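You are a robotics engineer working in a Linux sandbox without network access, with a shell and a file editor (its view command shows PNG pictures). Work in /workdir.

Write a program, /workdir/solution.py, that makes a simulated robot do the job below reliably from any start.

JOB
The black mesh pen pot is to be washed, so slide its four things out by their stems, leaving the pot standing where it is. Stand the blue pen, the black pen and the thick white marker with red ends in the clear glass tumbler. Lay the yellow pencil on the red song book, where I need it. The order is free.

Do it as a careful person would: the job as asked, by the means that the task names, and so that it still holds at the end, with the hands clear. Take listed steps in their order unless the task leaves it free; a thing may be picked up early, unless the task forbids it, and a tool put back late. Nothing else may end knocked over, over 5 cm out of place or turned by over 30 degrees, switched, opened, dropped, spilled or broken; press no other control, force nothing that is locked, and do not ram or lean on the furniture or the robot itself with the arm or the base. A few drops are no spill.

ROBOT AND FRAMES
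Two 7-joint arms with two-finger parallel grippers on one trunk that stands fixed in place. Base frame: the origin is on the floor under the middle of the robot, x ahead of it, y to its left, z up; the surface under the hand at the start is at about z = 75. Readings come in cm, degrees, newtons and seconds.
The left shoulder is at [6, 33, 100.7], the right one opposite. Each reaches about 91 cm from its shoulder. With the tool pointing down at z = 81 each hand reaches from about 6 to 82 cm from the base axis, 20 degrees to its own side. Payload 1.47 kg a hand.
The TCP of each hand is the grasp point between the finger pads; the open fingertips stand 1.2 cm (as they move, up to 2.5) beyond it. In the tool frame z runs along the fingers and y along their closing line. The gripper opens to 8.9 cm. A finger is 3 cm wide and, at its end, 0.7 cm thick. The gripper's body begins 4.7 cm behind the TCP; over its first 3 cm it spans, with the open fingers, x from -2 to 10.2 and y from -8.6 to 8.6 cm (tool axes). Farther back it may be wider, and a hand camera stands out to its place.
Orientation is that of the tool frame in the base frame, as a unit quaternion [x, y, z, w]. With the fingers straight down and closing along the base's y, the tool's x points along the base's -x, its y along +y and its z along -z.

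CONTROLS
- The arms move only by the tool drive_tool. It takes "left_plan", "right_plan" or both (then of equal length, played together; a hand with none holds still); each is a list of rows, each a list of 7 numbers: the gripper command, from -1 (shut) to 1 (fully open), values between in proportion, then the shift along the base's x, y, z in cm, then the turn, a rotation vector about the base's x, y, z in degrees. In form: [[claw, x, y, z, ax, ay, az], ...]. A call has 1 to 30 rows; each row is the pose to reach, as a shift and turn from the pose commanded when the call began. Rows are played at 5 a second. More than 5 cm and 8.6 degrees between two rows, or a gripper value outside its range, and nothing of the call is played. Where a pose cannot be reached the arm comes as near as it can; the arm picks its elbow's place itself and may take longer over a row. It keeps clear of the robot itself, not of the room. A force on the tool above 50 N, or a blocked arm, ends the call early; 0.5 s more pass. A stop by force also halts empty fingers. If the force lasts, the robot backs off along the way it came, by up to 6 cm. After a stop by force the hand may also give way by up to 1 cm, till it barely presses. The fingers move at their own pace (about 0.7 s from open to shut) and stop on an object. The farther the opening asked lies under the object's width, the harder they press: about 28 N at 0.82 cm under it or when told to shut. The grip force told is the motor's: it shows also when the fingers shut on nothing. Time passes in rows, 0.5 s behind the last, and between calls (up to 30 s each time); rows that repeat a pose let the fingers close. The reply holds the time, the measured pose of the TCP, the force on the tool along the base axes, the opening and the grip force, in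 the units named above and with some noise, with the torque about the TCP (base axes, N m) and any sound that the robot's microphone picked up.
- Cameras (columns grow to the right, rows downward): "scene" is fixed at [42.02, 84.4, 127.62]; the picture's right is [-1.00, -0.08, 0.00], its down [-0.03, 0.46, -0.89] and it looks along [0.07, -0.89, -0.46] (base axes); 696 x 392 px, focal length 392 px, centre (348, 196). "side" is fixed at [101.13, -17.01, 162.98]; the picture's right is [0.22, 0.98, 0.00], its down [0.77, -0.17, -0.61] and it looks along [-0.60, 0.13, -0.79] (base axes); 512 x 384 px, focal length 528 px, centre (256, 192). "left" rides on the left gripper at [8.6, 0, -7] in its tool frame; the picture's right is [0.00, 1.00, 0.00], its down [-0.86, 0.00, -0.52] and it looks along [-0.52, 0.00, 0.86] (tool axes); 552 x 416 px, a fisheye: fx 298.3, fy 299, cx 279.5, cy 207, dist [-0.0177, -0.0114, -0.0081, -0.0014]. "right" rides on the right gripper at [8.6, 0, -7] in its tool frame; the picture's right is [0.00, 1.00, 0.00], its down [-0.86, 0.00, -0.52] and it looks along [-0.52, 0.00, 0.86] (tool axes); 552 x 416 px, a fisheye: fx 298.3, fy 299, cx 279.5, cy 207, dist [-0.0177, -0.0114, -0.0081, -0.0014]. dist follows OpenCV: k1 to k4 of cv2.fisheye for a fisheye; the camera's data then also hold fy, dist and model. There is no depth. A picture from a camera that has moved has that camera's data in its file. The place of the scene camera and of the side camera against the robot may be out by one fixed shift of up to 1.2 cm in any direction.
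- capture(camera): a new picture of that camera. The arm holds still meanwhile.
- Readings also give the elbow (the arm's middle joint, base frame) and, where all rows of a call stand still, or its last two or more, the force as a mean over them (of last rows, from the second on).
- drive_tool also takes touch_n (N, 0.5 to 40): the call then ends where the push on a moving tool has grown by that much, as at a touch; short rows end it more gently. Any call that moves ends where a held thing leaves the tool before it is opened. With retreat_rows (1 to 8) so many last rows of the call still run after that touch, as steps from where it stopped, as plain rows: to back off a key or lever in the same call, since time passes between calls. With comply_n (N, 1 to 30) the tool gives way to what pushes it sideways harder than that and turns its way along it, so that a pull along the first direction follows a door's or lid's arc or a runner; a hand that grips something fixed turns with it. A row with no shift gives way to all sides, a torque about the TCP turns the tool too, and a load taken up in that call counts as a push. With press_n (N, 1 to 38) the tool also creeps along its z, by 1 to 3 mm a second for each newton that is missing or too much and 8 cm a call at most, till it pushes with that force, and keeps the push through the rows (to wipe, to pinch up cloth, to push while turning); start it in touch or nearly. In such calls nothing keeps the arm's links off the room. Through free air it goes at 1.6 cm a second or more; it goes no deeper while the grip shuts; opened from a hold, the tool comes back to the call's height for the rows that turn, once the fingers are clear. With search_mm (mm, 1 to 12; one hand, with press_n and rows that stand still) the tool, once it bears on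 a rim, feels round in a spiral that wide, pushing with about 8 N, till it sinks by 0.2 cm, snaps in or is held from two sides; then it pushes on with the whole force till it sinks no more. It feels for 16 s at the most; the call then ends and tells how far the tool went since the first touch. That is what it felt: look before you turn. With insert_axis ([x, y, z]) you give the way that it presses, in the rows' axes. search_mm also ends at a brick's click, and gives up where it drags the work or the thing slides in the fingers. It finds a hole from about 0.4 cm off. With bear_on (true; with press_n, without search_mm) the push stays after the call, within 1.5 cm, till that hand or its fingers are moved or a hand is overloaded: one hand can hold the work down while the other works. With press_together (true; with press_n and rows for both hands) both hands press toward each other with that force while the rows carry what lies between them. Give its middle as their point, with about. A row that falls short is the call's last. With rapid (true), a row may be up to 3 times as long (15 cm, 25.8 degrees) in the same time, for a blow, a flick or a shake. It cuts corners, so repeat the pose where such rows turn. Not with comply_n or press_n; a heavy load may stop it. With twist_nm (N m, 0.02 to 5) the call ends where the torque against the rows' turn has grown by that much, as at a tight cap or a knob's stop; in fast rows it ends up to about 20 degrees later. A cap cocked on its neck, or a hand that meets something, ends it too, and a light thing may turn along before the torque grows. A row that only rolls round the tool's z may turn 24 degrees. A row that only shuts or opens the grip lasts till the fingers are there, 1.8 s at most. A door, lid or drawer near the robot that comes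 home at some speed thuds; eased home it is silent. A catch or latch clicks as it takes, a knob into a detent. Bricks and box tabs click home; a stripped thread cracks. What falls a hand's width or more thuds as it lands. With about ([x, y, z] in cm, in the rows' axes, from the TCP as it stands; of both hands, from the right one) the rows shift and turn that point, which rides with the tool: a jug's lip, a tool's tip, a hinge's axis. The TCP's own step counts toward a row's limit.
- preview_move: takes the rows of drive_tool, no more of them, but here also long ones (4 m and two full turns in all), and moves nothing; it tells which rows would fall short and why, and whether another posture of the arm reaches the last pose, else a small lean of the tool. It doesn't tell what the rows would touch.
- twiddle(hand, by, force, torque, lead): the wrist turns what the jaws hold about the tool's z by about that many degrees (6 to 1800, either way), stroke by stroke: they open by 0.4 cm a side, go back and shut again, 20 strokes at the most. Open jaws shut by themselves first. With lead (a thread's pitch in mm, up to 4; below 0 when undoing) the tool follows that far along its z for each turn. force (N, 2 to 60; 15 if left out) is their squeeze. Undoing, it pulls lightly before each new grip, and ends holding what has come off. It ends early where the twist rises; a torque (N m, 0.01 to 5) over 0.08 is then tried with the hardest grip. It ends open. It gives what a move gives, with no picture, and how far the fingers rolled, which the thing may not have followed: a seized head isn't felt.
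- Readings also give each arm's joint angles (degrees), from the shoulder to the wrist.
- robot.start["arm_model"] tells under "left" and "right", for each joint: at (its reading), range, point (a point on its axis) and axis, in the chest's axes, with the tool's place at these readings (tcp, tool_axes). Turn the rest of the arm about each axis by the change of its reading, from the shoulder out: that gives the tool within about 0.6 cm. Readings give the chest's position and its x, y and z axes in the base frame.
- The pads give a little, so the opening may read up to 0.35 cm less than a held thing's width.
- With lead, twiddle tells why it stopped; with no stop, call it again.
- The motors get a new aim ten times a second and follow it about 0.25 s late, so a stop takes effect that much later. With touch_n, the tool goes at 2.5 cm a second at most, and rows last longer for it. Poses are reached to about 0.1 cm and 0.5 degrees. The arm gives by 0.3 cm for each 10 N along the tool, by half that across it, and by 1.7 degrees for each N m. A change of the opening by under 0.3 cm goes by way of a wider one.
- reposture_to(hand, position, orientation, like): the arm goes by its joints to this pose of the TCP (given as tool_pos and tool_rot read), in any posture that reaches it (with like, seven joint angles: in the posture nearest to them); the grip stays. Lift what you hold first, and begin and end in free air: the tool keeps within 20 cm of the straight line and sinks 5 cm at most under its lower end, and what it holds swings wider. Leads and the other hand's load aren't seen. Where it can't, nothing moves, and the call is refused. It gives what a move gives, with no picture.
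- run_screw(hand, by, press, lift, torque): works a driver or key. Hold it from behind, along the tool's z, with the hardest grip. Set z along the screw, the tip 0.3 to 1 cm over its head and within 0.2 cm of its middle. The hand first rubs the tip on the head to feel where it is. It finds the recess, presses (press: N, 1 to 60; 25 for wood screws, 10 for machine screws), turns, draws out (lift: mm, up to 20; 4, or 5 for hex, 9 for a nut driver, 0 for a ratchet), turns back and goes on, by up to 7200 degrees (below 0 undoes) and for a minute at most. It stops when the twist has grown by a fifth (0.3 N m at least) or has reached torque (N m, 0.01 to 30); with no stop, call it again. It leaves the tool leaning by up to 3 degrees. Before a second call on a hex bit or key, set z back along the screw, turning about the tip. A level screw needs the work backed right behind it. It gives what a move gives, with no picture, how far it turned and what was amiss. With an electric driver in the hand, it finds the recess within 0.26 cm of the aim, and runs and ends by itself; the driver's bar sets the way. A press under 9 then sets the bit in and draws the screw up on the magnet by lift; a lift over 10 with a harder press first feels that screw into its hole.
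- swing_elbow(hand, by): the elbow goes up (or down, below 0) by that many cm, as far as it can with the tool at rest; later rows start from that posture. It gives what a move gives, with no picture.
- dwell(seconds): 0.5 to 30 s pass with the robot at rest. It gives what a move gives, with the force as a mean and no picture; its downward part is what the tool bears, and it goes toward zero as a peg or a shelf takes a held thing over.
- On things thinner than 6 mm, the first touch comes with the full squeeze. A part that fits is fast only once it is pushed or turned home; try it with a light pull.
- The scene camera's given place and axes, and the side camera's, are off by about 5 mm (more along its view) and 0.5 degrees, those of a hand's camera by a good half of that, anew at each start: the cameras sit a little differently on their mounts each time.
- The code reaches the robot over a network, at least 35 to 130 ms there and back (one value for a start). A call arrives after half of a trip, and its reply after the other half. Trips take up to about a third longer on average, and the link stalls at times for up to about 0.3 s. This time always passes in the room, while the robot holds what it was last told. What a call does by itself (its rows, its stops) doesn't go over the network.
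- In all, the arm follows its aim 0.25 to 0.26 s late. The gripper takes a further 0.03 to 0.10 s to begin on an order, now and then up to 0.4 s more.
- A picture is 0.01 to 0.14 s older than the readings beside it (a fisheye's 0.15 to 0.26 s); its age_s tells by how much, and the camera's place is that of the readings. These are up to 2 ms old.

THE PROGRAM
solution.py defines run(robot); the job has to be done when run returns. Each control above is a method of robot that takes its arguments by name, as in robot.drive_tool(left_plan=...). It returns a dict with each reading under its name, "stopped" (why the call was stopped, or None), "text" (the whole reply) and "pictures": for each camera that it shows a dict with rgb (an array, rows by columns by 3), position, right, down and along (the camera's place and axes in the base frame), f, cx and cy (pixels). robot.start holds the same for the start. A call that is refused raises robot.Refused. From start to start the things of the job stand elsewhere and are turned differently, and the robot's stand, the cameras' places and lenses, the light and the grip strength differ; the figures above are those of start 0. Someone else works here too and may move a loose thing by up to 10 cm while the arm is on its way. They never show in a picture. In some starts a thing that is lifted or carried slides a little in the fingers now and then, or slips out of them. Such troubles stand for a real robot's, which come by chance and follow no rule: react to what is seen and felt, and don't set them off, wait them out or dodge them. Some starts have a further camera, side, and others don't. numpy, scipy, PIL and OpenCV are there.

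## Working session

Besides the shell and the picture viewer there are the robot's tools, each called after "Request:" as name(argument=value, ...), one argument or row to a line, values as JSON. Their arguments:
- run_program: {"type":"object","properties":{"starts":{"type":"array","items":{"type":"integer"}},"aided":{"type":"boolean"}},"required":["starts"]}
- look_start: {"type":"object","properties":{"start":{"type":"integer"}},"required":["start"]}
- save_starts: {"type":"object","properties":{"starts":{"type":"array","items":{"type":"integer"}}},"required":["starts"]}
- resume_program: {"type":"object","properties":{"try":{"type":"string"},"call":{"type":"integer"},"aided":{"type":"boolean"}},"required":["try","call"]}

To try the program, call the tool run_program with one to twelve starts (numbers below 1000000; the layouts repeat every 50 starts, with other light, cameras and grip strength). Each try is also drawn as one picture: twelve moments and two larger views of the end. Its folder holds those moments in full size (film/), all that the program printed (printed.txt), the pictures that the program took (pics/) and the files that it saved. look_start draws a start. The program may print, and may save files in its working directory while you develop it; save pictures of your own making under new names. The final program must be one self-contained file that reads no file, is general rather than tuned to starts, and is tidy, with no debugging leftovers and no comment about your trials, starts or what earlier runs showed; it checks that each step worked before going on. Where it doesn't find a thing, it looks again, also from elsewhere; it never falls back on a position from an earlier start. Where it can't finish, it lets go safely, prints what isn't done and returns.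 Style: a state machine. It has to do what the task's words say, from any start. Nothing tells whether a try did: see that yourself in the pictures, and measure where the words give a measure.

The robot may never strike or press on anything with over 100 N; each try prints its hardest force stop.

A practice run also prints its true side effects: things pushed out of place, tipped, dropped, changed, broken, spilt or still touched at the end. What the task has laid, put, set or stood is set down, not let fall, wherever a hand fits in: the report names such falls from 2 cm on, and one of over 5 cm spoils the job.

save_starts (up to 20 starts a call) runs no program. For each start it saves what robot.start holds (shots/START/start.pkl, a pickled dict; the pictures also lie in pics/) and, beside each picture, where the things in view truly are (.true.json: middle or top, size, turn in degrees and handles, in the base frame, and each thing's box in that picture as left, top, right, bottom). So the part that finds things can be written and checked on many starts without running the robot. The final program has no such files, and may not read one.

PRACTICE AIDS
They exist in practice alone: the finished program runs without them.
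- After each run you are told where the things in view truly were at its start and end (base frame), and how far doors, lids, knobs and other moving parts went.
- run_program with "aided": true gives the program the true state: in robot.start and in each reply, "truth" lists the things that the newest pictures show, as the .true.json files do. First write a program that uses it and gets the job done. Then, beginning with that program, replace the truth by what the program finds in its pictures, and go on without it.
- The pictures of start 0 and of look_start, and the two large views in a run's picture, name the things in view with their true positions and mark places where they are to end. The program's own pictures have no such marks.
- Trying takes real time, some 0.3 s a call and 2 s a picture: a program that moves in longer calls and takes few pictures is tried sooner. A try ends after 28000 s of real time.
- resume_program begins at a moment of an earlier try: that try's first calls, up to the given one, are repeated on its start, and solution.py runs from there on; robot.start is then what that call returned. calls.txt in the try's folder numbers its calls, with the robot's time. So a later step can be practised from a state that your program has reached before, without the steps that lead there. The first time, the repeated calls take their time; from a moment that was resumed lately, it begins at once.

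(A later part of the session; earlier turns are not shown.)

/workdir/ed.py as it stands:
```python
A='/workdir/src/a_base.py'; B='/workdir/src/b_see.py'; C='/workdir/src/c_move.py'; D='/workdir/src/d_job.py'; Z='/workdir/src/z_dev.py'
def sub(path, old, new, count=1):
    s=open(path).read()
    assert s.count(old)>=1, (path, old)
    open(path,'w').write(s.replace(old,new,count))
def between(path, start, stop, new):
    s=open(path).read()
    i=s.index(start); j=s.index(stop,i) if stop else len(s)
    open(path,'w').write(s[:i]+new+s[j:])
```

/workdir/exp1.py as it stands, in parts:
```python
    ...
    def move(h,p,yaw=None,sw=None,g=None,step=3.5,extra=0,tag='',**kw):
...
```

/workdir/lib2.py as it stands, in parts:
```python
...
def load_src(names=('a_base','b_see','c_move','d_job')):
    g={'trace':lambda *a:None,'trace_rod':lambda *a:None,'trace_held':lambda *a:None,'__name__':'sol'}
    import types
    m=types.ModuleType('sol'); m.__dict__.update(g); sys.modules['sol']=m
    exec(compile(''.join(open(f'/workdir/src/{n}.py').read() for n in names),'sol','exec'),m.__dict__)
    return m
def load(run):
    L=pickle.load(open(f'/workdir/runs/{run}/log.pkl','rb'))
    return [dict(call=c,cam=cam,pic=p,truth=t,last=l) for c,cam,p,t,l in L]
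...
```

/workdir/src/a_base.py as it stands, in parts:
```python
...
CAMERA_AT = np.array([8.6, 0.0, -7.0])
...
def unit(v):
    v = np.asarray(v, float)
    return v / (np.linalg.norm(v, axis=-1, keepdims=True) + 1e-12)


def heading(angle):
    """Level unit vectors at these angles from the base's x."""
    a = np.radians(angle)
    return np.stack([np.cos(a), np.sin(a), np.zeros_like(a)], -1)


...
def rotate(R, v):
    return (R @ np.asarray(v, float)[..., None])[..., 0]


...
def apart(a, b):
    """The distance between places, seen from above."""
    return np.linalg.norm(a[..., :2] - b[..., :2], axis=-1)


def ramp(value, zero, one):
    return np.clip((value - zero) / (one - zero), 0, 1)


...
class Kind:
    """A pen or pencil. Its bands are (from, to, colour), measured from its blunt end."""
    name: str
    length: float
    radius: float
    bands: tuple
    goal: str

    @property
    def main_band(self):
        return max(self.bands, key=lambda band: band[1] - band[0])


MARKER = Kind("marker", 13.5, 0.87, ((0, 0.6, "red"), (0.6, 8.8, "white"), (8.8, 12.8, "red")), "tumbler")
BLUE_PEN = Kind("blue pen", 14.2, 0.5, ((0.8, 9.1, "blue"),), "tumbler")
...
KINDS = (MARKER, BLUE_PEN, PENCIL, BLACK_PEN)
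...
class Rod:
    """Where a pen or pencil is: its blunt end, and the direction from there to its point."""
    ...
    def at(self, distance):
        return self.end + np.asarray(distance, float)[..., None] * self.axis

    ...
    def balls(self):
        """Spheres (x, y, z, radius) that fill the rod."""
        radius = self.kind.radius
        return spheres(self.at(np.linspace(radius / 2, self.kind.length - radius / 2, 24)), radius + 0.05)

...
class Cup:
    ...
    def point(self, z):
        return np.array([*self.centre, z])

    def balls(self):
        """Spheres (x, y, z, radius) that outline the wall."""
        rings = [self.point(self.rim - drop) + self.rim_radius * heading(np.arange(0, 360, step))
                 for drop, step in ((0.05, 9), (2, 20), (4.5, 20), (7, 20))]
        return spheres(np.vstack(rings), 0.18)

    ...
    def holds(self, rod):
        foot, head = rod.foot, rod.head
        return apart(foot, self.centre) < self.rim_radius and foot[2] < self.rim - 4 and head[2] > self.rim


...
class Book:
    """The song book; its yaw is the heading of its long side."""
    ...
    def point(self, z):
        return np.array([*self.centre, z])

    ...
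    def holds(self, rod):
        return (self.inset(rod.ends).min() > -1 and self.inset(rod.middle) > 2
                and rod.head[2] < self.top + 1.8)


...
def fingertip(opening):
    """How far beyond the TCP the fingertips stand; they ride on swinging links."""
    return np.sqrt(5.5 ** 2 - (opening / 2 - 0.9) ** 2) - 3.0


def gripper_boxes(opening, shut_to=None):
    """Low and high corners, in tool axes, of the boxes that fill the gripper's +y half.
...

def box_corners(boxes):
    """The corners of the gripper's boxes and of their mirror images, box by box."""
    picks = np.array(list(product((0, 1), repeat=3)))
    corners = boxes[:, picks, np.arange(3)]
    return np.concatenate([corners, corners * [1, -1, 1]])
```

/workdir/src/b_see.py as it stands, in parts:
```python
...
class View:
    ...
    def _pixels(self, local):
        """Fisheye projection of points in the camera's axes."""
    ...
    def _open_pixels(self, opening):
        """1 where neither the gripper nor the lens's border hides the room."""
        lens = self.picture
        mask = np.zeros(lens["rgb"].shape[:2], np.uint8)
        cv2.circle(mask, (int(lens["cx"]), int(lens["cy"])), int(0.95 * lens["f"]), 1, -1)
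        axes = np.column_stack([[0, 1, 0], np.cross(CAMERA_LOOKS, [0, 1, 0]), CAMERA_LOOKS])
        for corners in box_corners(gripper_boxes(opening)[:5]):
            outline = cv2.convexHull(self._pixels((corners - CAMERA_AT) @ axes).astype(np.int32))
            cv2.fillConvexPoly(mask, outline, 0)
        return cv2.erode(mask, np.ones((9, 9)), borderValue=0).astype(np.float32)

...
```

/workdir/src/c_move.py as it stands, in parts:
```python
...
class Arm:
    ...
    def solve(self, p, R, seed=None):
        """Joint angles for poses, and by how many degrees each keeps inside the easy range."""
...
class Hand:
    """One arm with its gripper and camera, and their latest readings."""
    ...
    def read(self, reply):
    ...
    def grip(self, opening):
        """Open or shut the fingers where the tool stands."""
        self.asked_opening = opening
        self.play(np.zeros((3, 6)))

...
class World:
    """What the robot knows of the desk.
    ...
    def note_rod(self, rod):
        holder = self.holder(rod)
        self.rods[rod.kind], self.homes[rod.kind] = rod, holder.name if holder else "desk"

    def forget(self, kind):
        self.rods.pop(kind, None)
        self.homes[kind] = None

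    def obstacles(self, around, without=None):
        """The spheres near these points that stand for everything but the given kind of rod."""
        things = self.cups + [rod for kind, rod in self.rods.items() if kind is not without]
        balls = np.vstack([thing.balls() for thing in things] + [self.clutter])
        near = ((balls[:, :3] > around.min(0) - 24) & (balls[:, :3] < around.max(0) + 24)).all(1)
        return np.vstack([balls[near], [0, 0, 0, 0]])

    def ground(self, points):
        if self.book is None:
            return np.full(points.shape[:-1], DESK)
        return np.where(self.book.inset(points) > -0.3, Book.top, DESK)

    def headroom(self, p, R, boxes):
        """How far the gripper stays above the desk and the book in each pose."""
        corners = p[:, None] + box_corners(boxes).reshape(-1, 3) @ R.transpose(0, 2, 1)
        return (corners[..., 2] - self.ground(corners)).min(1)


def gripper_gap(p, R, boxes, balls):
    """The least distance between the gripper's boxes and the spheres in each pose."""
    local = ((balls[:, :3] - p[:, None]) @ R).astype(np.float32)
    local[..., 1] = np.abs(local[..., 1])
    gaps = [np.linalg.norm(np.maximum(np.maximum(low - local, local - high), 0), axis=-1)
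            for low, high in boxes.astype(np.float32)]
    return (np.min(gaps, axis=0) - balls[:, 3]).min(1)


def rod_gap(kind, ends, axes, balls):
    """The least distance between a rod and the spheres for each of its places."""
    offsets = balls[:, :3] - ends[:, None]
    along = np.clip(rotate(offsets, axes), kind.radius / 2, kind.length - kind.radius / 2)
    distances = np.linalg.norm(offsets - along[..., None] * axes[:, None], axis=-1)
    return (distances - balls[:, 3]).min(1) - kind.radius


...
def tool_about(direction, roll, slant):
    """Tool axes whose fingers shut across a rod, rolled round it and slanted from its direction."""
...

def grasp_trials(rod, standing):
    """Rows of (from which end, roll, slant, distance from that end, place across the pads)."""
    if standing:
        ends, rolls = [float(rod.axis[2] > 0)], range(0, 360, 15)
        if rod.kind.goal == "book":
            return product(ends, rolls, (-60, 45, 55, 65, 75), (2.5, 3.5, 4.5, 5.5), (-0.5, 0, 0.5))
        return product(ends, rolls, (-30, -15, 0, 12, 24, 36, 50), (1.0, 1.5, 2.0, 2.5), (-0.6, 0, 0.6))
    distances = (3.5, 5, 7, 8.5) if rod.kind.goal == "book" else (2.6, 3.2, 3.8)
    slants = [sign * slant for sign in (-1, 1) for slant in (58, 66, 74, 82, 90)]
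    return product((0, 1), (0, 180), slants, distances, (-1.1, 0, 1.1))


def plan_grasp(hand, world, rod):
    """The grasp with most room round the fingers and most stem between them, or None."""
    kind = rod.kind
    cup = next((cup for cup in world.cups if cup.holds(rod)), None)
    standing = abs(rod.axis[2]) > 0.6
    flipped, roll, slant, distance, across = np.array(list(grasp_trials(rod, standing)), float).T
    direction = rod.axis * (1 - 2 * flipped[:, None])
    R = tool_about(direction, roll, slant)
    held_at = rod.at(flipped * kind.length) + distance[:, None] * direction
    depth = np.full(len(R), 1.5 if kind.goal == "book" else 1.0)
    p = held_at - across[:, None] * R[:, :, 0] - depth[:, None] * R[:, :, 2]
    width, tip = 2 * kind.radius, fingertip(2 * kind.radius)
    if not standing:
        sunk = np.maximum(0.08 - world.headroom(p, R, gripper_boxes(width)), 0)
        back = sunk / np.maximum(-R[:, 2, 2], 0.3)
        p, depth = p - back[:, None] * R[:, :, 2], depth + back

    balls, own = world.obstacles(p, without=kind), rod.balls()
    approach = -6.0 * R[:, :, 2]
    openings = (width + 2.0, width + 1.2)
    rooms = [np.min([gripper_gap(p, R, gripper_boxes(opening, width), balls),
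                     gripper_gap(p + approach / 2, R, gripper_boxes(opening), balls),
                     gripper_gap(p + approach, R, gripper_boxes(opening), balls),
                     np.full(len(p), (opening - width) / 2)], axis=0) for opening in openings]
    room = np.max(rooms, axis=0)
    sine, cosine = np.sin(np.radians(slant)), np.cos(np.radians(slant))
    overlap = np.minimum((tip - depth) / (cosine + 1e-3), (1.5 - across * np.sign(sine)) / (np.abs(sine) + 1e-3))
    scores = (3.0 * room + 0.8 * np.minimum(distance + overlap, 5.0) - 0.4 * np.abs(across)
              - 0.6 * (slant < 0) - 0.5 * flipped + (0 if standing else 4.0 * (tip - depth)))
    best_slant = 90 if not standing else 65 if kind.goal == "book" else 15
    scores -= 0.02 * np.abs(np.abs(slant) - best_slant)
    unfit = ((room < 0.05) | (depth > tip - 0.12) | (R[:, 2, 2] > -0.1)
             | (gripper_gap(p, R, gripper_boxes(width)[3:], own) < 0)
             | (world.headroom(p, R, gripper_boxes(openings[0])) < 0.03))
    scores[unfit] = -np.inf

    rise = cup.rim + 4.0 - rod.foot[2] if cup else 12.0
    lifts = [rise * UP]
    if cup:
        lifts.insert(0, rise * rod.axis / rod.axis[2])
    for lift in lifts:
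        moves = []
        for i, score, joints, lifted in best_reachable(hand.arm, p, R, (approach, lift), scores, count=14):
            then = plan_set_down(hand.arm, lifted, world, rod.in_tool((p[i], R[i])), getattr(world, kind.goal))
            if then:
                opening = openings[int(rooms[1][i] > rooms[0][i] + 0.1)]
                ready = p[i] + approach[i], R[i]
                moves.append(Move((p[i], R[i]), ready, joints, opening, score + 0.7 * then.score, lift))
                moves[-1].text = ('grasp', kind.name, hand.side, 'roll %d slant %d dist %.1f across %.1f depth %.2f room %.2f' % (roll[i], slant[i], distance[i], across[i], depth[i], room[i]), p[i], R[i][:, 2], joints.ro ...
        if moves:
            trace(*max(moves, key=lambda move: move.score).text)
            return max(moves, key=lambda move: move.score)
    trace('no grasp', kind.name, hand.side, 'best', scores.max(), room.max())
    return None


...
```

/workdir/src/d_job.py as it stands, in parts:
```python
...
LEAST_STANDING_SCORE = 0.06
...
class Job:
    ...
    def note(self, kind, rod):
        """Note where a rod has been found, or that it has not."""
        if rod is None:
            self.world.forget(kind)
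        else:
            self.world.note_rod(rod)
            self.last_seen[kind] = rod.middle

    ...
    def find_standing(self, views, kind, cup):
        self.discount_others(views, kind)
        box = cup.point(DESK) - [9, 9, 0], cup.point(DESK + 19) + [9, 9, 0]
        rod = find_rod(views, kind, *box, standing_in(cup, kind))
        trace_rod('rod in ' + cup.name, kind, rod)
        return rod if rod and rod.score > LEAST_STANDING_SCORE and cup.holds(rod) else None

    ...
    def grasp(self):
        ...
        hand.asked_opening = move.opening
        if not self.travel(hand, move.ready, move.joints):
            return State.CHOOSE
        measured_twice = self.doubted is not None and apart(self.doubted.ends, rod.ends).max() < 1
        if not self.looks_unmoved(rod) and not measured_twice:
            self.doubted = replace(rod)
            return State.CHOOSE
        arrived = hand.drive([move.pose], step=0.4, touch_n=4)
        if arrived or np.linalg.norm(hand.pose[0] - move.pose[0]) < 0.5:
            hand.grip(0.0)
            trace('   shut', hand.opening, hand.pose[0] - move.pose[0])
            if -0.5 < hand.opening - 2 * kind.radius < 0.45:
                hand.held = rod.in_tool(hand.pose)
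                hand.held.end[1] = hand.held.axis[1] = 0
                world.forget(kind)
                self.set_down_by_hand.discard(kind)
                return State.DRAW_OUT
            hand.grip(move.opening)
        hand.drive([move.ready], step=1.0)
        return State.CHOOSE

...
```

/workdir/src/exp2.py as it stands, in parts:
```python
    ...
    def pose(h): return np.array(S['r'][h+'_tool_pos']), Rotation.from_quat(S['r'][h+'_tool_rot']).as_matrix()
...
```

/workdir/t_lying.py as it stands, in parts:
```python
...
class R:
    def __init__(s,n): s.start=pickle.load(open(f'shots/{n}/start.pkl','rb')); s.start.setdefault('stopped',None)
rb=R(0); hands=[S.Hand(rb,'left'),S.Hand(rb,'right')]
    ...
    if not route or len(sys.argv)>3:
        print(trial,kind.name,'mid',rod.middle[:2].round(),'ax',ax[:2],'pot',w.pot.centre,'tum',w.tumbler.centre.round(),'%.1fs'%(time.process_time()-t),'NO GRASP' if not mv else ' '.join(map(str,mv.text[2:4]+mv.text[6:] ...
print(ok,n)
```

```bash
cd /workdir && cp -r src old/src3 && python3 - <<'EOF'
from ed import *
sub(A,'''    """A pen or pencil. Its bands are (from, to, colour), measured from its blunt end."""
    name: str
    length: float
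    radius: float
    bands: tuple
''','''    """A pen or pencil. Its bands are (from, to, colour), measured from its blunt end.

    Its gauge is the least and the most that the fingers read when they are shut on it.
    """
    name: str
    length: float
    radius: float
    gauge: tuple
    bands: tuple
''')
between(A,'MARKER = Kind(','KINDS =','''MARKER = Kind("marker", 13.5, 0.87, (1.4, 2.15), ((0, 0.6, "red"), (0.6, 8.8, "white"), (8.8, 12.8, "red")), "tumbler")
BLUE_PEN = Kind("blue pen", 14.2, 0.5, (0.85, 1.4), ((0.8, 9.1, "blue"),), "tumbler")
BLACK_PEN = Kind("black pen", 14.2, 0.5, (0.85, 1.4), ((0.85, 12.7, "black"),), "tumbler")
PENCIL = Kind("pencil", 17.2, 0.38, (0.45, 0.9), ((2.1, 15.6, "yellow"),), "book")
''')
between(A,'def box_corners(boxes):',None,'''def box_edges(boxes):
    """Points along the edges of the gripper's boxes and of their mirror images, box by box."""
    parts = np.array(list(product(np.linspace(0, 1, 5), (0, 1), (0, 1))))
    points = boxes[:, :1] + parts * (boxes[:, 1:] - boxes[:, :1])
    return np.concatenate([points, points * [1, -1, 1]])


''')
sub(B,'for corners in box_corners(gripper_boxes(opening)[:5]):\n            outline = cv2.convexHull(self._pixels((corners - CAMERA_AT)','for edges in box_edges(gripper_boxes(opening)[:5]):\n            outline = cv2.convexHull(self._pixels((edges - CAMERA_AT)')
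sub(C,'''        corners = p[:, None] + box_corners(boxes).reshape(-1, 3) @ R.transpose(0, 2, 1)
        return (corners[..., 2] - self.ground(corners)).min(1)''','''        edges = p[:, None] + box_edges(boxes).reshape(-1, 3) @ R.transpose(0, 2, 1)
        return (edges[..., 2] - self.ground(edges)).min(1)''')
sub(C,'(2.5, 3.5, 4.5, 5.5), (-0.5, 0, 0.5))','(1.0, 1.7, 2.5, 3.5, 4.5, 5.5), (-0.5, 0, 0.5))')
sub(C,'(1.0, 1.5, 2.0, 2.5), (-0.6, 0, 0.6))','(1.0, 1.5, 2.0, 2.5), (-1.1, -0.6, 0, 0.6, 1.1))')
sub(C,'unfit = ((room < 0.05)','unfit = ((room < -0.2)')
sub(D,'''        if arrived or np.linalg.norm(hand.pose[0] - move.pose[0]) < 0.5:
            hand.grip(0.0)
''','''        if arrived or np.linalg.norm(hand.pose[0] - move.pose[0]) < 0.9:
            hand.grip(0.0)
            world.forget(kind)
''')
sub(D,'if -0.5 < hand.opening - 2 * kind.radius < 0.45:','if kind.gauge[0] < hand.opening < kind.gauge[1]:')
sub(D,'''                world.forget(kind)
                self.set_down_by_hand.discard''','''                self.set_down_by_hand.discard''')
sub(D,'''        return rod if rod and rod.score > LEAST_STANDING_SCORE and cup.holds(rod) else None''','''        least = LEAST_STANDING_SCORE * (0.5 if self.world.homes[kind] == cup.name else 1)
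        return rod if rod and rod.score > least and cup.holds(rod) else None''')
EOF
cat > t_pot.py <<'EOF'
from lib2 import *
import time
from dataclasses import replace
S=load_src()
class R:
    def __init__(s,n): s.start=pickle.load(open(f'shots/{n}/start.pkl','rb')); s.start.setdefault('stopped',None)
rb=R(0); hands=[S.Hand(rb,'left'),S.Hand(rb,'right')]
rng=np.random.default_rng(int(sys.argv[1])); ok=n=0
def toppled(w,kind,bearing,off):
    out=S.heading(bearing); side=np.cross(S.UP,out)
    half=np.sqrt(max((3.7-kind.radius*0.5)**2-off**2,0.1)); half2=np.sqrt(max((3.9-kind.radius-0.2)**2-off**2,0.1))
    foot=w.pot.point(w.pot.floor)+off*side-half*out; rim=w.pot.point(w.pot.rim)+off*side+half2*out
    ax=S.unit(foot-rim); return S.Rod(kind,foot-ax*kind.length,ax)
for trial in range(int(sys.argv[2])):
    w=S.World(); px=rng.choice([55,60,65]); py=rng.choice([-5,0,5])
    w.pot=replace(S.POT,centre=np.array([px,py],float))
    while True:
        c=np.array([px+rng.uniform(-15,3),py+rng.uniform(-42,-12)])
        if S.apart(c,w.pot.centre)>13: break
    w.tumbler=replace(S.TUMBLER,centre=c); w.book=S.Book(np.array([px+rng.uniform(-15,-8),py+rng.uniform(22,42)]),rng.uniform(0,180))
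    kinds=list(S.KINDS[trial%4:]); kind=kinds[0]; order=list(rng.permutation(len(kinds))); b=rng.uniform(0,360)
    off=-sum(k.radius for k in kinds)+rng.uniform(-0.5,0.5)
    for i in order:
        k=kinds[i]; off+=k.radius; w.note_rod(toppled(w,k,b,off)); off+=k.radius+0.03
    t=time.process_time(); mv=None
    for h in (hands if kind.goal=='book' else hands[::-1]):
        mv=S.plan_grasp(h,w,w.rods[kind])
        if mv: break
    n+=1; ok+=bool(mv)
    print(trial,kind.name,[kinds[i].name[:3] for i in order],'lean to %3.0f'%b,w.pot.centre,'%.1fs'%(time.process_time()-t),'NO GRASP' if not mv else ' '.join(map(str,mv.text[2:4])))
print(ok,n)
EOF
python3 t_pot.py 0 32
```

```text
0 marker ['mar', 'pen', 'blu', 'bla'] lean to 196 [65.  0.] 3.3s right roll 105 slant 24 dist 2.5 across 0.0 depth 1.00 room -0.18
1 blue pen ['bla', 'blu', 'pen'] lean to 195 [65. -5.] 5.2s right roll 105 slant 24 dist 2.5 across 0.0 depth 1.00 room -0.19
2 pencil ['pen', 'bla'] lean to 138 [65.  0.] 0.8s left roll 255 slant 65 dist 1.0 across 0.5 depth 1.50 room 0.79
3 black pen ['bla'] lean to 260 [65.  5.] 5.3s right roll 240 slant 12 dist 2.5 across 0.0 depth 1.00 room -0.18
4 marker ['pen', 'bla', 'mar', 'blu'] lean to 122 [60. -5.] 4.8s right roll 270 slant 24 dist 2.5 across 0.0 depth 1.00 room -0.18
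5 blue pen ['pen', 'blu', 'bla'] lean to 316 [60. -5.] 4.9s right roll 90 slant 24 dist 2.5 across 0.0 depth 1.00 room -0.18
6 pencil ['bla', 'pen'] lean to 146 [55.  5.] 0.7s left roll 105 slant 65 dist 1.0 across 0.5 depth 1.50 room 0.82
7 black pen ['bla'] lean to 131 [65. -5.] 3.1s right roll 315 slant 12 dist 2.5 across 0.0 depth 1.00 room -0.18
8 marker ['bla', 'pen', 'mar', 'blu'] lean to 342 [60.  0.] 4.4s right roll 90 slant 50 dist 2.0 across 0.0 depth 1.00 room -0.18
9 blue pen ['bla', 'blu', 'pen'] lean to 336 [65.  5.] 5.1s right roll 105 slant 50 dist 2.5 across 0.0 depth 1.00 room -0.18
10 pencil ['bla', 'pen'] lean to 345 [65. -5.] 1.2s left roll 165 slant 75 dist 1.0 across 0.5 depth 1.50 room 0.62
11 black pen ['bla'] lean to 332 [60.  5.] 5.3s right roll 90 slant 50 dist 2.5 across 0.0 depth 1.00 room -0.18
12 marker ['bla', 'blu', 'pen', 'mar'] lean to 273 [60.  0.] 4.2s right roll 60 slant 12 dist 2.0 across 0.0 depth 1.00 room -0.18
13 blue pen ['pen', 'blu', 'bla'] lean to 202 [55.  5.] 4.8s right roll 90 slant 24 dist 2.5 across 0.0 depth 1.00 room -0.18
14 pencil ['bla', 'pen'] lean to 199 [65. -5.] 0.9s left roll 120 slant 65 dist 1.0 across 0.5 depth 1.50 room 0.80
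15 black pen ['bla'] lean to 133 [55.  0.] 2.8s right roll 300 slant 12 dist 2.5 across 0.0 depth 1.00 room -0.18
16 marker ['mar', 'blu', 'pen', 'bla'] lean to 299 [55.  0.] 2.7s right roll 315 slant 12 dist 2.0 across 0.0 depth 1.00 room -0.18
17 blue pen ['bla', 'blu', 'pen'] lean to 311 [55.  0.] 4.5s right roll 105 slant 24 dist 2.5 across 0.0 depth 1.00 room -0.18
18 pencil ['pen', 'bla'] lean to 311 [60.  0.] 1.0s left roll 195 slant 75 dist 1.0 across 0.5 depth 1.50 room 0.61
19 black pen ['bla'] lean to 292 [55. -5.] 3.8s right roll 60 slant 12 dist 2.5 across 0.0 depth 1.00 room -0.18
20 marker ['pen', 'blu', 'bla', 'mar'] lean to 257 [60.  0.] 5.1s right roll 240 slant 12 dist 2.5 across 0.0 depth 1.00 room -0.18
21 blue pen ['bla', 'pen', 'blu'] lean to  32 [65.  0.] 5.8s left roll 255 slant 50 dist 1.5 across -0.6 depth 1.00 room -0.18
22 pencil ['pen', 'bla'] lean to 242 [55.  0.] 1.1s left roll 90 slant 45 dist 1.0 across 0.0 depth 1.50 room 0.77
23 black pen ['bla'] lean to  64 [55.  0.] 4.4s right roll 240 slant 50 dist 2.5 across 0.0 depth 1.00 room -0.18
24 marker ['pen', 'bla', 'blu', 'mar'] lean to 276 [60.  5.] 2.2s right roll 60 slant 12 dist 2.5 across 0.6 depth 1.00 room -0.18
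25 blue pen ['pen', 'bla', 'blu'] lean to 243 [55. -5.] 2.6s right roll 270 slant 12 dist 2.5 across 0.0 depth 1.00 room -0.18
26 pencil ['pen', 'bla'] lean to 291 [55.  5.] 1.1s left roll 195 slant 65 dist 1.0 across 0.5 depth 1.50 room 0.56
27 black pen ['bla'] lean to 217 [55.  0.] 4.6s right roll 195 slant 24 dist 2.5 across 0.0 depth 1.00 room -0.18
28 marker ['pen', 'bla', 'blu', 'mar'] lean to 175 [65.  0.] 4.1s right roll 75 slant 12 dist 2.5 across 0.6 depth 1.00 room -0.18
29 blue pen ['pen', 'blu', 'bla'] lean to  81 [55.  5.] 2.2s right roll 270 slant 50 dist 2.5 across -0.6 depth 1.00 room -0.18
30 pencil ['pen', 'bla'] lean to  50 [65.  0.] 0.8s left roll 285 slant 65 dist 1.0 across 0.5 depth 1.50 room 0.74
31 black pen ['bla'] lean to 181 [65. -5.] 4.9s right roll 195 slant 24 dist 2.5 across 0.0 depth 1.00 room -0.18
32 32
```

```bash
cd /workdir && python3 - <<'EOF'
from ed import *
between(C,'def gripper_gap(','def rod_gap(','''def gripper_gap(p, R, boxes, balls):
    """The least distance between the gripper's boxes and the spheres in each pose; overlap is negative."""
    x, y, z = np.moveaxis(((balls[:, :3] - p[:, None]) @ R).astype(np.float32), -1, 0)
    gaps = np.inf
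    for low, high in boxes.astype(np.float32):
        out = [np.maximum(a - v, v - b) for v, a, b in zip((x, np.abs(y), z), low, high)]
        depth = np.minimum(np.maximum.reduce(out), 0)
        gaps = np.minimum(gaps, np.sqrt(sum(np.maximum(v, 0) ** 2 for v in out)) + depth)
    return (gaps - balls[:, 3]).min(1)


''')
sub(C,'''    scores = (3.0 * room + 0.8 * np.minimum(distance + overlap, 5.0) - 0.4 * np.abs(across)
              - 0.6 * (slant < 0) - 0.5 * flipped + (0 if standing else 4.0 * (tip - depth)))''','''    scores = (3.0 * room - 2.0 * (room < 0.1) + 0.8 * np.minimum(distance + overlap, 5.0) - 0.4 * np.abs(across)
              - 0.6 * (slant < 0) - 0.5 * flipped + (0 if standing else 4.0 * (tip - depth)))''')
sub(C,'unfit = ((room < -0.2)','unfit = ((room < -0.15)')
EOF
python3 t_pot.py 0 32
```

```text
0 marker ['mar', 'pen', 'blu', 'bla'] lean to 196 [65.  0.] 0.8s NO GRASP
1 blue pen ['bla', 'blu', 'pen'] lean to 195 [65. -5.] 1.0s NO GRASP
2 pencil ['pen', 'bla'] lean to 138 [65.  0.] 0.4s left roll 255 slant 65 dist 1.0 across 0.5 depth 1.50 room 0.79
3 black pen ['bla'] lean to 260 [65.  5.] 2.8s right roll 180 slant -30 dist 1.0 across -1.1 depth 1.00 room 0.38
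4 marker ['pen', 'bla', 'mar', 'blu'] lean to 122 [60. -5.] 1.0s NO GRASP
5 blue pen ['pen', 'blu', 'bla'] lean to 316 [60. -5.] 0.9s NO GRASP
6 pencil ['bla', 'pen'] lean to 146 [55.  5.] 0.4s left roll 105 slant 65 dist 1.0 across 0.5 depth 1.50 room 0.82
7 black pen ['bla'] lean to 131 [65. -5.] 2.4s right roll 0 slant 36 dist 1.0 across 1.1 depth 1.00 room 0.49
8 marker ['bla', 'pen', 'mar', 'blu'] lean to 342 [60.  0.] 0.6s right roll 90 slant 50 dist 1.0 across 1.1 depth 1.00 room -0.14
9 blue pen ['bla', 'blu', 'pen'] lean to 336 [65.  5.] 0.6s right roll 105 slant 50 dist 1.5 across 1.1 depth 1.00 room -0.12
10 pencil ['bla', 'pen'] lean to 345 [65. -5.] 0.6s left roll 165 slant 75 dist 1.0 across 0.5 depth 1.50 room 0.62
11 black pen ['bla'] lean to 332 [60.  5.] 1.9s right roll 105 slant 50 dist 1.0 across 1.1 depth 1.00 room 0.09
12 marker ['bla', 'blu', 'pen', 'mar'] lean to 273 [60.  0.] 1.6s right roll 30 slant 12 dist 1.0 across 1.1 depth 1.00 room -0.04
13 blue pen ['pen', 'blu', 'bla'] lean to 202 [55.  5.] 1.3s right roll 90 slant 24 dist 1.0 across 1.1 depth 1.00 room -0.13
14 pencil ['bla', 'pen'] lean to 199 [65. -5.] 0.5s left roll 120 slant 65 dist 1.0 across 0.5 depth 1.50 room 0.80
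15 black pen ['bla'] lean to 133 [55.  0.] 2.2s right roll 0 slant 36 dist 1.0 across 1.1 depth 1.00 room 0.50
16 marker ['mar', 'blu', 'pen', 'bla'] lean to 299 [55.  0.] 1.5s right roll 330 slant 12 dist 1.0 across 1.1 depth 1.00 room 0.16
17 blue pen ['bla', 'blu', 'pen'] lean to 311 [55.  0.] 1.5s right roll 105 slant 36 dist 1.0 across 1.1 depth 1.00 room -0.11
18 pencil ['pen', 'bla'] lean to 311 [60.  0.] 0.5s left roll 195 slant 75 dist 1.0 across 0.5 depth 1.50 room 0.61
19 black pen ['bla'] lean to 292 [55. -5.] 2.2s right roll 0 slant 36 dist 1.0 across 1.1 depth 1.00 room 0.48
20 marker ['pen', 'blu', 'bla', 'mar'] lean to 257 [60.  0.] 1.1s NO GRASP
21 blue pen ['bla', 'pen', 'blu'] lean to  32 [65.  0.] 1.5s left roll 255 slant 24 dist 1.0 across -0.6 depth 1.00 room -0.13
22 pencil ['pen', 'bla'] lean to 242 [55.  0.] 0.6s left roll 90 slant 45 dist 1.0 across 0.0 depth 1.50 room 0.77
23 black pen ['bla'] lean to  64 [55.  0.] 1.8s right roll 225 slant 50 dist 1.0 across 1.1 depth 1.00 room 0.16
24 marker ['pen', 'bla', 'blu', 'mar'] lean to 276 [60.  5.] 1.5s right roll 15 slant 12 dist 1.0 across 1.1 depth 1.00 room 0.17
25 blue pen ['pen', 'bla', 'blu'] lean to 243 [55. -5.] 1.1s right roll 270 slant 24 dist 1.0 across 1.1 depth 1.00 room -0.15
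26 pencil ['pen', 'bla'] lean to 291 [55.  5.] 0.6s left roll 195 slant 65 dist 1.0 across 0.5 depth 1.50 room 0.56
27 black pen ['bla'] lean to 217 [55.  0.] 2.6s right roll 225 slant 50 dist 1.0 across 1.1 depth 1.00 room 0.14
28 marker ['pen', 'bla', 'blu', 'mar'] lean to 175 [65.  0.] 0.7s right roll 15 slant 0 dist 1.0 across 1.1 depth 1.00 room -0.09
29 blue pen ['pen', 'blu', 'bla'] lean to  81 [55.  5.] 0.9s NO GRASP
30 pencil ['pen', 'bla'] lean to  50 [65.  0.] 0.5s left roll 285 slant 65 dist 1.0 across 0.5 depth 1.50 room 0.74
31 black pen ['bla'] lean to 181 [65. -5.] 2.7s right roll 30 slant 50 dist 1.0 across 1.1 depth 1.00 room 0.29
26 32
```

```bash
cd /workdir && python3 - <<'EOF'
from ed import *
between(C,'def grasp_trials(','    rise = cup.rim + 4.0','''def grasp_trials(rod, standing):
    """Rows of (from which end, roll, slant, distance from that end, place across the pads)."""
    if standing:
        ends, rolls = [float(rod.axis[2] > 0)], range(0, 360, 15)
        if rod.kind.goal == "book":
            return product(ends, rolls, (-60, 45, 55, 65, 75), (1.0, 1.7, 2.5, 3.5, 4.5, 5.5), (-0.5, 0, 0.5))
        slants, distances = (-30, -15, 0, 12, 24, 36, 50), (0.5, 0.8, 1.1, 1.5, 2.0, 2.5)
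        return product(ends, rolls, slants, distances, (-1.1, -0.55, 0, 0.55, 1.1))
    distances = (2, 3.5, 5, 7, 8.5) if rod.kind.goal == "book" else (1.6, 2.4, 3.2, 4.0, 4.8)
    slants = [sign * slant for sign in (-1, 1) for slant in (58, 66, 74, 82, 90)]
    return product((0, 1), (0, 180), slants, distances, [0])


def pad_hold(rod, p, R):
    """How much of a rod's stem lies well between the pads in each pose."""
    stem, tip = rod.at(np.arange(0.8, rod.kind.length - 1.5, 0.1)), fingertip(2 * rod.kind.radius)
    x, _, z = np.moveaxis((stem - p[:, None]) @ R, -1, 0)
    return 0.1 * (ramp(np.abs(x), 1.7, 0.9) * ramp(z, tip, tip - 0.5) * (z > tip - 4)).sum(1)


def plan_grasp(hand, world, rod):
    """The grasp with most room round the fingers and most stem between them, or None."""
    kind = rod.kind
    cup = next((cup for cup in world.cups if cup.holds(rod)), None)
    standing = abs(rod.axis[2]) > 0.6
    flipped, roll, slant, distance, across = np.array(list(grasp_trials(rod, standing)), float).T
    direction = rod.axis * (1 - 2 * flipped[:, None])
    R = tool_about(direction, roll, slant)
    held_at = rod.at(flipped * kind.length) + distance[:, None] * direction
    p = held_at - rotate(R, np.outer(across, [1, 0, 0]) + [0, 0, 1.5 if kind.goal == "book" else 1.0])
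    width = 2 * kind.radius
    if not standing:
        sunk = np.maximum(0.08 - world.headroom(p, R, gripper_boxes(width)), 0)
        p -= (sunk / np.maximum(-R[:, 2, 2], 0.3))[:, None] * R[:, :, 2]

    balls, approach = world.obstacles(p, without=kind), -6.0 * R[:, :, 2]
    openings = (width + 2.0, width + 1.2)
    rooms = [np.min([gripper_gap(p, R, gripper_boxes(opening, width), balls),
                     gripper_gap(p + approach / 2, R, gripper_boxes(opening), balls),
                     gripper_gap(p + approach, R, gripper_boxes(opening), balls),
                     np.full(len(p), (opening - width) / 2)], axis=0) for opening in openings]
    room, hold = np.max(rooms, axis=0), pad_hold(rod, p, R)
    best_slant = 90 if not standing else 65 if kind.goal == "book" else 15
    scores = (3.0 * room - 2.0 * (room < 0.1) + 6.0 * np.sqrt(np.minimum(hold, 2.5)) + 0.2 * np.minimum(distance, 4)
              - 0.02 * np.abs(np.abs(slant) - best_slant) - 0.6 * (slant < 0) - 0.5 * flipped)
    unfit = ((room < -0.15) | (hold < 0.08) | (R[:, 2, 2] > -0.1)
             | (gripper_gap(p, R, gripper_boxes(width)[3:], rod.balls()) < 0)
             | (world.headroom(p, R, gripper_boxes(openings[0])) < 0.03))
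    scores[unfit] = -np.inf

''')
sub(C,"'roll %d slant %d dist %.1f across %.1f depth %.2f room %.2f' % (roll[i], slant[i], distance[i], across[i], depth[i], room[i])","'roll %d slant %d dist %.1f across %.1f hold %.2f room %.2f' % (roll[i], slant[i], distance[i], across[i], hold[i], room[i])")
EOF
(python3 t_pot.py 0 24 > o1.txt & python3 t_lying.py 1 60 v | cut -c1-150 > o2.txt; wait); cat o1.txt; grep -E "NO|slant -?(58|66)|^[0-9]+ [0-9]+$" o2.txt; grep -o "slant -*[0-9]* dist [0-9.]*" o2.txt | sort | uniq -c
```

```text
0 marker ['mar', 'pen', 'blu', 'bla'] lean to 196 [65.  0.] 1.2s right roll 135 slant 12 dist 0.5 across -0.6 hold 1.03 room -0.04
1 blue pen ['bla', 'blu', 'pen'] lean to 195 [65. -5.] 1.1s right roll 105 slant 12 dist 0.5 across -1.1 hold 0.95 room -0.15
2 pencil ['pen', 'bla'] lean to 138 [65.  0.] 0.3s left roll 75 slant 55 dist 1.7 across 0.0 hold 2.17 room 0.17
3 black pen ['bla'] lean to 260 [65.  5.] 2.8s right roll 180 slant 24 dist 0.5 across -0.6 hold 1.10 room 0.30
4 marker ['pen', 'bla', 'mar', 'blu'] lean to 122 [60. -5.] 1.4s right roll 270 slant 24 dist 0.5 across 1.1 hold 0.37 room -0.13
5 blue pen ['pen', 'blu', 'bla'] lean to 316 [60. -5.] 1.0s right roll 285 slant 0 dist 0.8 across 1.1 hold 0.96 room -0.03
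6 pencil ['bla', 'pen'] lean to 146 [55.  5.] 0.3s left roll 285 slant 65 dist 1.0 across -0.5 hold 1.89 room 0.31
7 black pen ['bla'] lean to 131 [65. -5.] 2.1s right roll 180 slant 24 dist 0.5 across -0.6 hold 1.10 room 0.32
8 marker ['bla', 'pen', 'mar', 'blu'] lean to 342 [60.  0.] 0.9s right roll 90 slant 50 dist 0.8 across 1.1 hold 0.33 room -0.09
9 blue pen ['bla', 'blu', 'pen'] lean to 336 [65.  5.] 0.9s right roll 105 slant 50 dist 1.5 across 1.1 hold 1.01 room -0.12
10 pencil ['bla', 'pen'] lean to 345 [65. -5.] 0.5s left roll 165 slant 75 dist 1.0 across 0.5 hold 1.08 room 0.62
11 black pen ['bla'] lean to 332 [60.  5.] 3.4s right roll 105 slant 50 dist 0.8 across 1.1 hold 0.33 room 0.21
12 marker ['bla', 'blu', 'pen', 'mar'] lean to 273 [60.  0.] 2.4s right roll 225 slant 12 dist 0.5 across -0.6 hold 1.03 room 0.21
13 blue pen ['pen', 'blu', 'bla'] lean to 202 [55.  5.] 2.5s right roll 90 slant 36 dist 0.5 across 0.0 hold 1.27 room -0.13
14 pencil ['bla', 'pen'] lean to 199 [65. -5.] 0.4s left roll 120 slant 65 dist 1.0 across 0.5 hold 1.13 room 0.80
15 black pen ['bla'] lean to 133 [55.  0.] 2.0s right roll 180 slant 24 dist 0.5 across -0.6 hold 1.10 room 0.30
16 marker ['mar', 'blu', 'pen', 'bla'] lean to 299 [55.  0.] 1.7s right roll 150 slant 12 dist 0.8 across -1.1 hold 1.20 room 0.27
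17 blue pen ['bla', 'blu', 'pen'] lean to 311 [55.  0.] 2.1s right roll 105 slant 24 dist 0.5 across 0.0 hold 1.10 room -0.10
18 pencil ['pen', 'bla'] lean to 311 [60.  0.] 0.5s left roll 195 slant 75 dist 1.0 across 0.5 hold 1.08 room 0.61
19 black pen ['bla'] lean to 292 [55. -5.] 2.3s right roll 180 slant 24 dist 0.5 across -0.6 hold 1.10 room 0.30
20 marker ['pen', 'blu', 'bla', 'mar'] lean to 257 [60.  0.] 3.2s right roll 30 slant 0 dist 0.5 across 1.1 hold 0.75 room 0.11
21 blue pen ['bla', 'pen', 'blu'] lean to  32 [65.  0.] 2.0s left roll 255 slant 36 dist 0.5 across -1.1 hold 1.27 room -0.12
22 pencil ['pen', 'bla'] lean to 242 [55.  0.] 0.6s left roll 90 slant 55 dist 1.7 across 0.0 hold 2.17 room 0.21
23 black pen ['bla'] lean to  64 [55.  0.] 3.5s right roll 180 slant 50 dist 0.5 across -1.1 hold 1.67 room -0.13
24 24
12 marker mid [81. -9.] ax [-0.78  0.63] pot [65.  0.] tum [ 53. -13.] 0.1s NO GRASP
34 pencil mid [ 74. -12.] ax [ 1.   -0.05] pot [65. -5.] tum [ 63. -40.] 0.2s NO GRASP
48 marker mid [65. -8.] ax [-0.68 -0.74] pot [60. -5.] tum [ 58. -32.] 1.7s right roll 180 slant 58 dist 2.4 across 0.0 hold 0.32 room 0.23 [ 20.  18.
57 blue pen mid [61. -9.] ax [-0.58 -0.82] pot [60.  0.] tum [ 53. -15.] 0.0s NO GRASP
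57 60
      1 slant -82 dist 1.6
      2 slant -82 dist 2.4
      1 slant -90 dist 1.6
      1 slant -90 dist 2.0
      6 slant -90 dist 2.4
      2 slant -90 dist 3.2
      1 slant -90 dist 5.0
      1 slant 58 dist 2.4
      1 slant 74 dist 3.2
      2 slant 82 dist 2.4
      1 slant 82 dist 3.2
     18 slant 90 dist 2.4
      6 slant 90 dist 3.2
      3 slant 90 dist 3.5
      2 slant 90 dist 4.0
      4 slant 90 dist 5.0
      1 slant 90 dist 7.0
      4 slant 90 dist 8.5
```

```bash
cd /workdir && python3 - <<'EOF'
from ed import *
sub(C,'''    scores = (3.0 * room - 2.0 * (room < 0.1) + 6.0 * np.sqrt(np.minimum(hold, 2.5)) + 0.2 * np.minimum(distance, 4)
              - 0.02''','''    scores = (3.0 * room - 2.0 * (room < 0.1) + np.interp(hold, (0, 0.4, 1.1, 2.5), (0, 3.5, 6.0, 7.3))
              + 0.2 * np.minimum(distance, 4) - 0.02''')
EOF
cat > t_dbg.py <<'EOF'
import sys; sys.argv=['x','0','0']
exec(open('t_pot.py').read())
for px,py,b in ((60,5,332),(55,0,64),(65,0,0),(65,5,30)):
    w=S.World(); w.pot=replace(S.POT,centre=np.array([px,py],float)); w.tumbler=replace(S.TUMBLER,centre=np.array([px-8.,py-25])); w.book=S.Book(np.array([50.,30]),0)
    w.note_rod(toppled(w,S.BLACK_PEN,b,0))
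    orig=S.best_reachable
    def spy(arm,p,R,shifts,scores,count=1,coming_from=None):
        out=orig(arm,p,R,shifts,scores,count,coming_from)
        if count>1:
            T=np.array(list(S.grasp_trials(w.rods[S.BLACK_PEN],True)))
            o=np.argsort(-scores)[:6]; j,m=arm.solve(p[o],R[o])
            for i,jj,mm in zip(o,j,m): print('   top',T[i],'%.2f'%scores[i],R[i][:,2],jj.round(),'%.0f'%mm)
            for r in out[:3]: print('   got',T[r[0]],'%.2f'%r[1],r[2].round(),r[3].round())
        return out
    S.best_reachable=spy
    mv=S.plan_grasp(hands[1],w,w.rods[S.BLACK_PEN]); S.best_reachable=orig
    print(px,py,b,mv and mv.text[2:4],mv and mv.score)
EOF
python3 t_dbg.py
```

```text
0 0
   top [  0.   180.    24.     0.5   -0.55] 6.84 [-0.17  0.09 -0.98] [  29.   60.    0.   40.   10.   86. -124.] 1
   top [  0.  180.   24.    0.5   0. ] 6.84 [-0.17  0.09 -0.98] [  28.   62.    0.   37.    9.   88. -125.] -2
   top [  0.  180.   24.    0.5  -1.1] 6.79 [-0.17  0.09 -0.98] [  29.   58.    0.   43.   10.   85. -124.] 4
   top [  0.   180.    12.     0.5   -0.55] 6.67 [-0.35  0.19 -0.92] [  25.   65.    0.   31.   19.   95. -127.] -99
   top [  0.  180.   12.    0.5   0. ] 6.67 [-0.35  0.19 -0.92] [  25.   65.    0.   33.   19.   94. -127.] -99
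   top [  0.   180.    12.     0.5    0.55] 6.67 [-0.35  0.19 -0.92] [  24.   65.    0.   33.   18.   94. -128.] -99
   got [  0.   105.    50.     0.5    0.55] 5.38 [ 18.  26.   0. 103.  69.  45. 117.] [ 14.  38.   0.  72.  55.  58. 137.]
   got [  0.   150.    50.     0.5    0.55] 5.02 [  31.   23.    0.  103.    6.   30. -149.] [  24.   36.    0.   69.    8.   52. -154.]
   got [  0.  120.   50.    1.1   1.1] 4.65 [ 24.  23.   0. 106.  59.  32. 139.] [ 18.  34.   0.  75.  42.  48. 157.]
60 5 332 ('right', 'roll 105 slant 50 dist 0.5 across 0.6 hold 0.73 room 0.10') 8.398839691623785
   top [  0.   180.    24.     0.5   -0.55] 6.84 [-0.09 -0.18 -0.98] [ 38.  46.   0.  64.  -5.  81. 155.] 13
   top [  0.  180.   24.    0.5   0. ] 6.84 [-0.09 -0.18 -0.98] [ 38.  47.   0.  61.  -5.  82. 155.] 13
   top [  0.  180.   24.    0.5  -1.1] 6.79 [-0.09 -0.18 -0.98] [ 38.  44.   0.  66.  -5.  80. 155.] 13
   top [  0.   180.    12.     0.5   -0.55] 6.67 [-0.17 -0.36 -0.92] [ 40.  69.   0.  23. -10. 108. 154.] -99
   top [  0.  180.   12.    0.5   0. ] 6.67 [-0.17 -0.36 -0.92] [ 40.  69.   0.  23. -10. 107. 155.] -99
   top [  0.   180.    12.     0.5    0.55] 6.67 [-0.17 -0.36 -0.92] [ 40.  68.   0.  26. -10. 105. 155.] -99
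   got [  0.  240.   50.    1.1   1.1] 4.47 [  52.   29.    0.   94.  -48.   62. -120.] [  52.   50.    0.   47.  -42.   81. -139.]
   got [  0.  180.   50.    0.5  -1.1] 4.36 [ 33.  19.   0. 102.  10.  46. 142.] [ 37.  38.   0.  61.   7.  68. 151.]
   got [  0.   210.    50.     0.5    0.55] 4.34 [  42.   18.    0.  106.  -27.   41. -161.] [  45.   38.    0.   64.  -20.   63. -170.]
55 0 64 ('right', 'roll 240 slant 50 dist 1.1 across 1.1 hold 0.61 room 0.11') 7.279874643628764
   top [  0.   180.    24.     0.5   -0.55] 6.84 [-0.2   0.   -0.98] [  26.   62.    0.   36.    5.   87. -154.] -99
   top [  0.  180.   24.    0.5   0. ] 6.84 [-0.2   0.   -0.98] [  26.   62.    0.   36.    5.   86. -155.] -99
   top [  0.  180.   24.    0.5  -1.1] 6.80 [-0.2   0.   -0.98] [  26.   62.    0.   37.    5.   87. -154.] -99
   top [  0.   180.    12.     0.5   -0.55] 6.68 [-0.4   0.   -0.92] [  24.   64.    0.   33.   10.   95. -155.] -99
   top [  0.  180.   12.    0.5   0. ] 6.68 [-0.4   0.   -0.92] [  24.   64.    0.   33.    9.   95. -156.] -99
   top [  0.   180.    12.     0.5    0.55] 6.68 [-0.4   0.   -0.92] [  24.   65.    0.   33.    9.   94. -156.] -99
   top [  0.   180.    24.     0.5   -0.55] 6.84 [-0.2   0.   -0.98] [  26.   62.    0.   36.    5.   87. -154.] -99
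   top [  0.  180.   24.    0.5   0. ] 6.84 [-0.2   0.   -0.98] [  26.   62.    0.   36.    5.   86. -155.] -99
   top [  0.  180.   24.    0.5  -1.1] 6.80 [-0.2   0.   -0.98] [  26.   62.    0.   37.    5.   87. -154.] -99
   top [  0.   180.    12.     0.5   -0.55] 6.68 [-0.4   0.   -0.92] [  24.   64.    0.   33.   10.   95. -155.] -99
   top [  0.  180.   12.    0.5   0. ] 6.68 [-0.4   0.   -0.92] [  24.   64.    0.   33.    9.   95. -156.] -99
   top [  0.   180.    12.     0.5    0.55] 6.68 [-0.4   0.   -0.92] [  24.   65.    0.   33.    9.   94. -156.] -99
   got [  0.  120.   50.    1.1   1.1] 4.88 [ 13.  47.   0.  65.  45.  69. 129.] [ 15.  47.   0.  53.  42.  76. 140.]
   got [  0.  180.   50.    0.5  -1.1] 4.55 [  31.   36.    0.   76.   -9.   55. -145.] [  30.   39.    0.   59.   -8.   69. -148.]
   got [  0.   180.    50.     0.5   -0.55] 4.41 [  30.   37.    0.   74.   -9.   56. -145.] [  30.   41.    0.   57.   -8.   70. -148.]
65 0 0 ('right', 'roll 120 slant 50 dist 1.1 across 1.1 hold 0.61 room 0.14') 7.871348981050483
   top [  0.   180.    24.     0.5   -0.55] 6.85 [-0.17 -0.1  -0.98] [  32.   63.    0.   35.    0.   85. -178.] -99
   top [  0.  180.   24.    0.5   0. ] 6.85 [-0.17 -0.1  -0.98] [  32.   64.    0.   35.    0.   85. -178.] -99
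   top [  0.  180.   24.    0.5  -1.1] 6.81 [-0.17 -0.1  -0.98] [  33.   63.    0.   35.    0.   86. -178.] -99
   top [  0.   180.    12.     0.5   -0.55] 6.68 [-0.34 -0.2  -0.92] [  32.   65.    0.   32.    1.   94. -178.] -99
   top [  0.  180.   12.    0.5   0. ] 6.68 [-0.34 -0.2  -0.92] [  32.   65.    0.   32.    1.   93. -178.] -99
   top [  0.   180.    12.     0.5    0.55] 6.68 [-0.34 -0.2  -0.92] [  32.   65.    0.   32.    1.   93. -178.] -99
   top [  0.   180.    24.     0.5   -0.55] 6.85 [-0.17 -0.1  -0.98] [  32.   63.    0.   35.    0.   85. -178.] -99
   top [  0.  180.   24.    0.5   0. ] 6.85 [-0.17 -0.1  -0.98] [  32.   64.    0.   35.    0.   85. -178.] -99
   top [  0.  180.   24.    0.5  -1.1] 6.81 [-0.17 -0.1  -0.98] [  33.   63.    0.   35.    0.   86. -178.] -99
   top [  0.   180.    12.     0.5   -0.55] 6.68 [-0.34 -0.2  -0.92] [  32.   65.    0.   32.    1.   94. -178.] -99
   top [  0.  180.   12.    0.5   0. ] 6.68 [-0.34 -0.2  -0.92] [  32.   65.    0.   32.    1.   93. -178.] -99
   top [  0.   180.    12.     0.5    0.55] 6.68 [-0.34 -0.2  -0.92] [  32.   65.    0.   32.    1.   93. -178.] -99
65 5 30 None None
```

```bash
cd /workdir && python3 - <<'EOF'
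from ed import *
sub(C,'(-30, -15, 0, 12, 24, 36, 50), (0.5, 0.8','(-30, -15, 0, 12, 24, 36, 50, 65, 80), (0.5, 0.8')
EOF
python3 t_dbg.py | grep -v -E "top|got"; (python3 t_pot.py 1 24 > o1.txt & python3 t_pot.py 2 24 > o2.txt; wait); cat o1.txt o2.txt | grep -E "black pen|NO|^[0-9]+ [0-9]+$|pencil"
```

```text
0 0
60 5 332 ('right', 'roll 180 slant 80 dist 1.5 across 1.1 hold 0.95 room 0.14') 9.05909351847608
55 0 64 ('right', 'roll 255 slant 80 dist 1.5 across 1.1 hold 0.95 room 0.15') 9.018631539520431
65 0 0 ('right', 'roll 120 slant 80 dist 1.5 across 1.1 hold 0.95 room 0.17') 8.965741041060712
65 5 30 ('right', 'roll 195 slant 80 dist 1.5 across 1.1 hold 0.95 room 0.14') 7.83035808583549
2 pencil ['pen', 'bla'] lean to 195 [60. -5.] 0.6s left roll 165 slant 65 dist 1.0 across 0.5 hold 1.13 room 0.38
3 black pen ['bla'] lean to 221 [65. -5.] 4.6s right roll 180 slant 24 dist 0.5 across -0.6 hold 1.10 room 0.32
6 pencil ['bla', 'pen'] lean to   3 [55.  0.] 0.6s left roll 165 slant 75 dist 1.0 across 0.5 hold 1.08 room 0.65
7 black pen ['bla'] lean to 347 [55.  5.] 3.9s right roll 195 slant 80 dist 1.5 across 1.1 hold 0.95 room 0.16
10 pencil ['bla', 'pen'] lean to 228 [55.  5.] 0.5s left roll 150 slant 65 dist 1.0 across 0.5 hold 1.13 room 0.65
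11 black pen ['bla'] lean to 123 [55. -5.] 2.2s right roll 180 slant 24 dist 0.5 across -0.6 hold 1.10 room 0.30
14 pencil ['pen', 'bla'] lean to 350 [60. -5.] 0.5s left roll 225 slant 75 dist 1.0 across 0.5 hold 1.08 room 0.71
15 black pen ['bla'] lean to  28 [55.  5.] 4.0s right roll 210 slant 80 dist 1.5 across 1.1 hold 0.95 room 0.16
18 pencil ['pen', 'bla'] lean to  72 [65.  5.] 0.5s left roll 210 slant 65 dist 1.0 across 0.5 hold 1.13 room 0.64
19 black pen ['bla'] lean to   6 [65.  5.] 4.6s right roll 135 slant 80 dist 1.5 across 1.1 hold 0.95 room 0.15
21 blue pen ['pen', 'bla', 'blu'] lean to  10 [60. -5.] 2.3s NO GRASP
22 pencil ['bla', 'pen'] lean to 218 [60.  0.] 0.5s left roll 135 slant 65 dist 1.0 across 0.5 hold 1.13 room 0.74
23 black pen ['bla'] lean to 347 [65. -5.] 3.8s right roll 105 slant 80 dist 1.5 across 1.1 hold 0.95 room 0.16
23 24
2 pencil ['pen', 'bla'] lean to 333 [65. -5.] 0.7s left roll 210 slant 75 dist 1.0 across 0.5 hold 1.08 room 0.69
3 black pen ['bla'] lean to 306 [60.  5.] 2.1s right roll 165 slant 24 dist 0.5 across -1.1 hold 1.09 room 0.18
6 pencil ['bla', 'pen'] lean to  65 [65.  5.] 0.6s left roll 270 slant 45 dist 1.0 across 0.0 hold 1.28 room 0.74
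7 black pen ['bla'] lean to 223 [55. -5.] 2.8s right roll 180 slant 24 dist 0.5 across -0.6 hold 1.10 room 0.30
10 pencil ['bla', 'pen'] lean to   2 [60.  5.] 0.5s left roll 165 slant 75 dist 1.0 across 0.5 hold 1.08 room 0.62
11 black pen ['bla'] lean to 346 [60.  5.] 3.9s right roll 180 slant 80 dist 1.5 across 1.1 hold 0.95 room 0.14
14 pencil ['bla', 'pen'] lean to 348 [60.  5.] 0.6s left roll 165 slant 75 dist 1.0 across 0.5 hold 1.08 room 0.61
15 black pen ['bla'] lean to  38 [60.  5.] 4.5s right roll 210 slant 80 dist 1.5 across 1.1 hold 0.95 room 0.18
18 pencil ['pen', 'bla'] lean to 266 [60.  5.] 0.6s left roll 75 slant 45 dist 1.0 across -0.5 hold 1.28 room 0.71
19 black pen ['bla'] lean to  55 [65. -5.] 3.9s right roll 240 slant 80 dist 1.5 across 1.1 hold 0.95 room 0.15
22 pencil ['pen', 'bla'] lean to 169 [55.  0.] 0.5s left roll 270 slant 65 dist 1.0 across 0.5 hold 1.13 room 0.85
23 black pen ['bla'] lean to 350 [65. -5.] 4.0s right roll 195 slant 80 dist 1.5 across 1.1 hold 0.95 room 0.16
24 24
```

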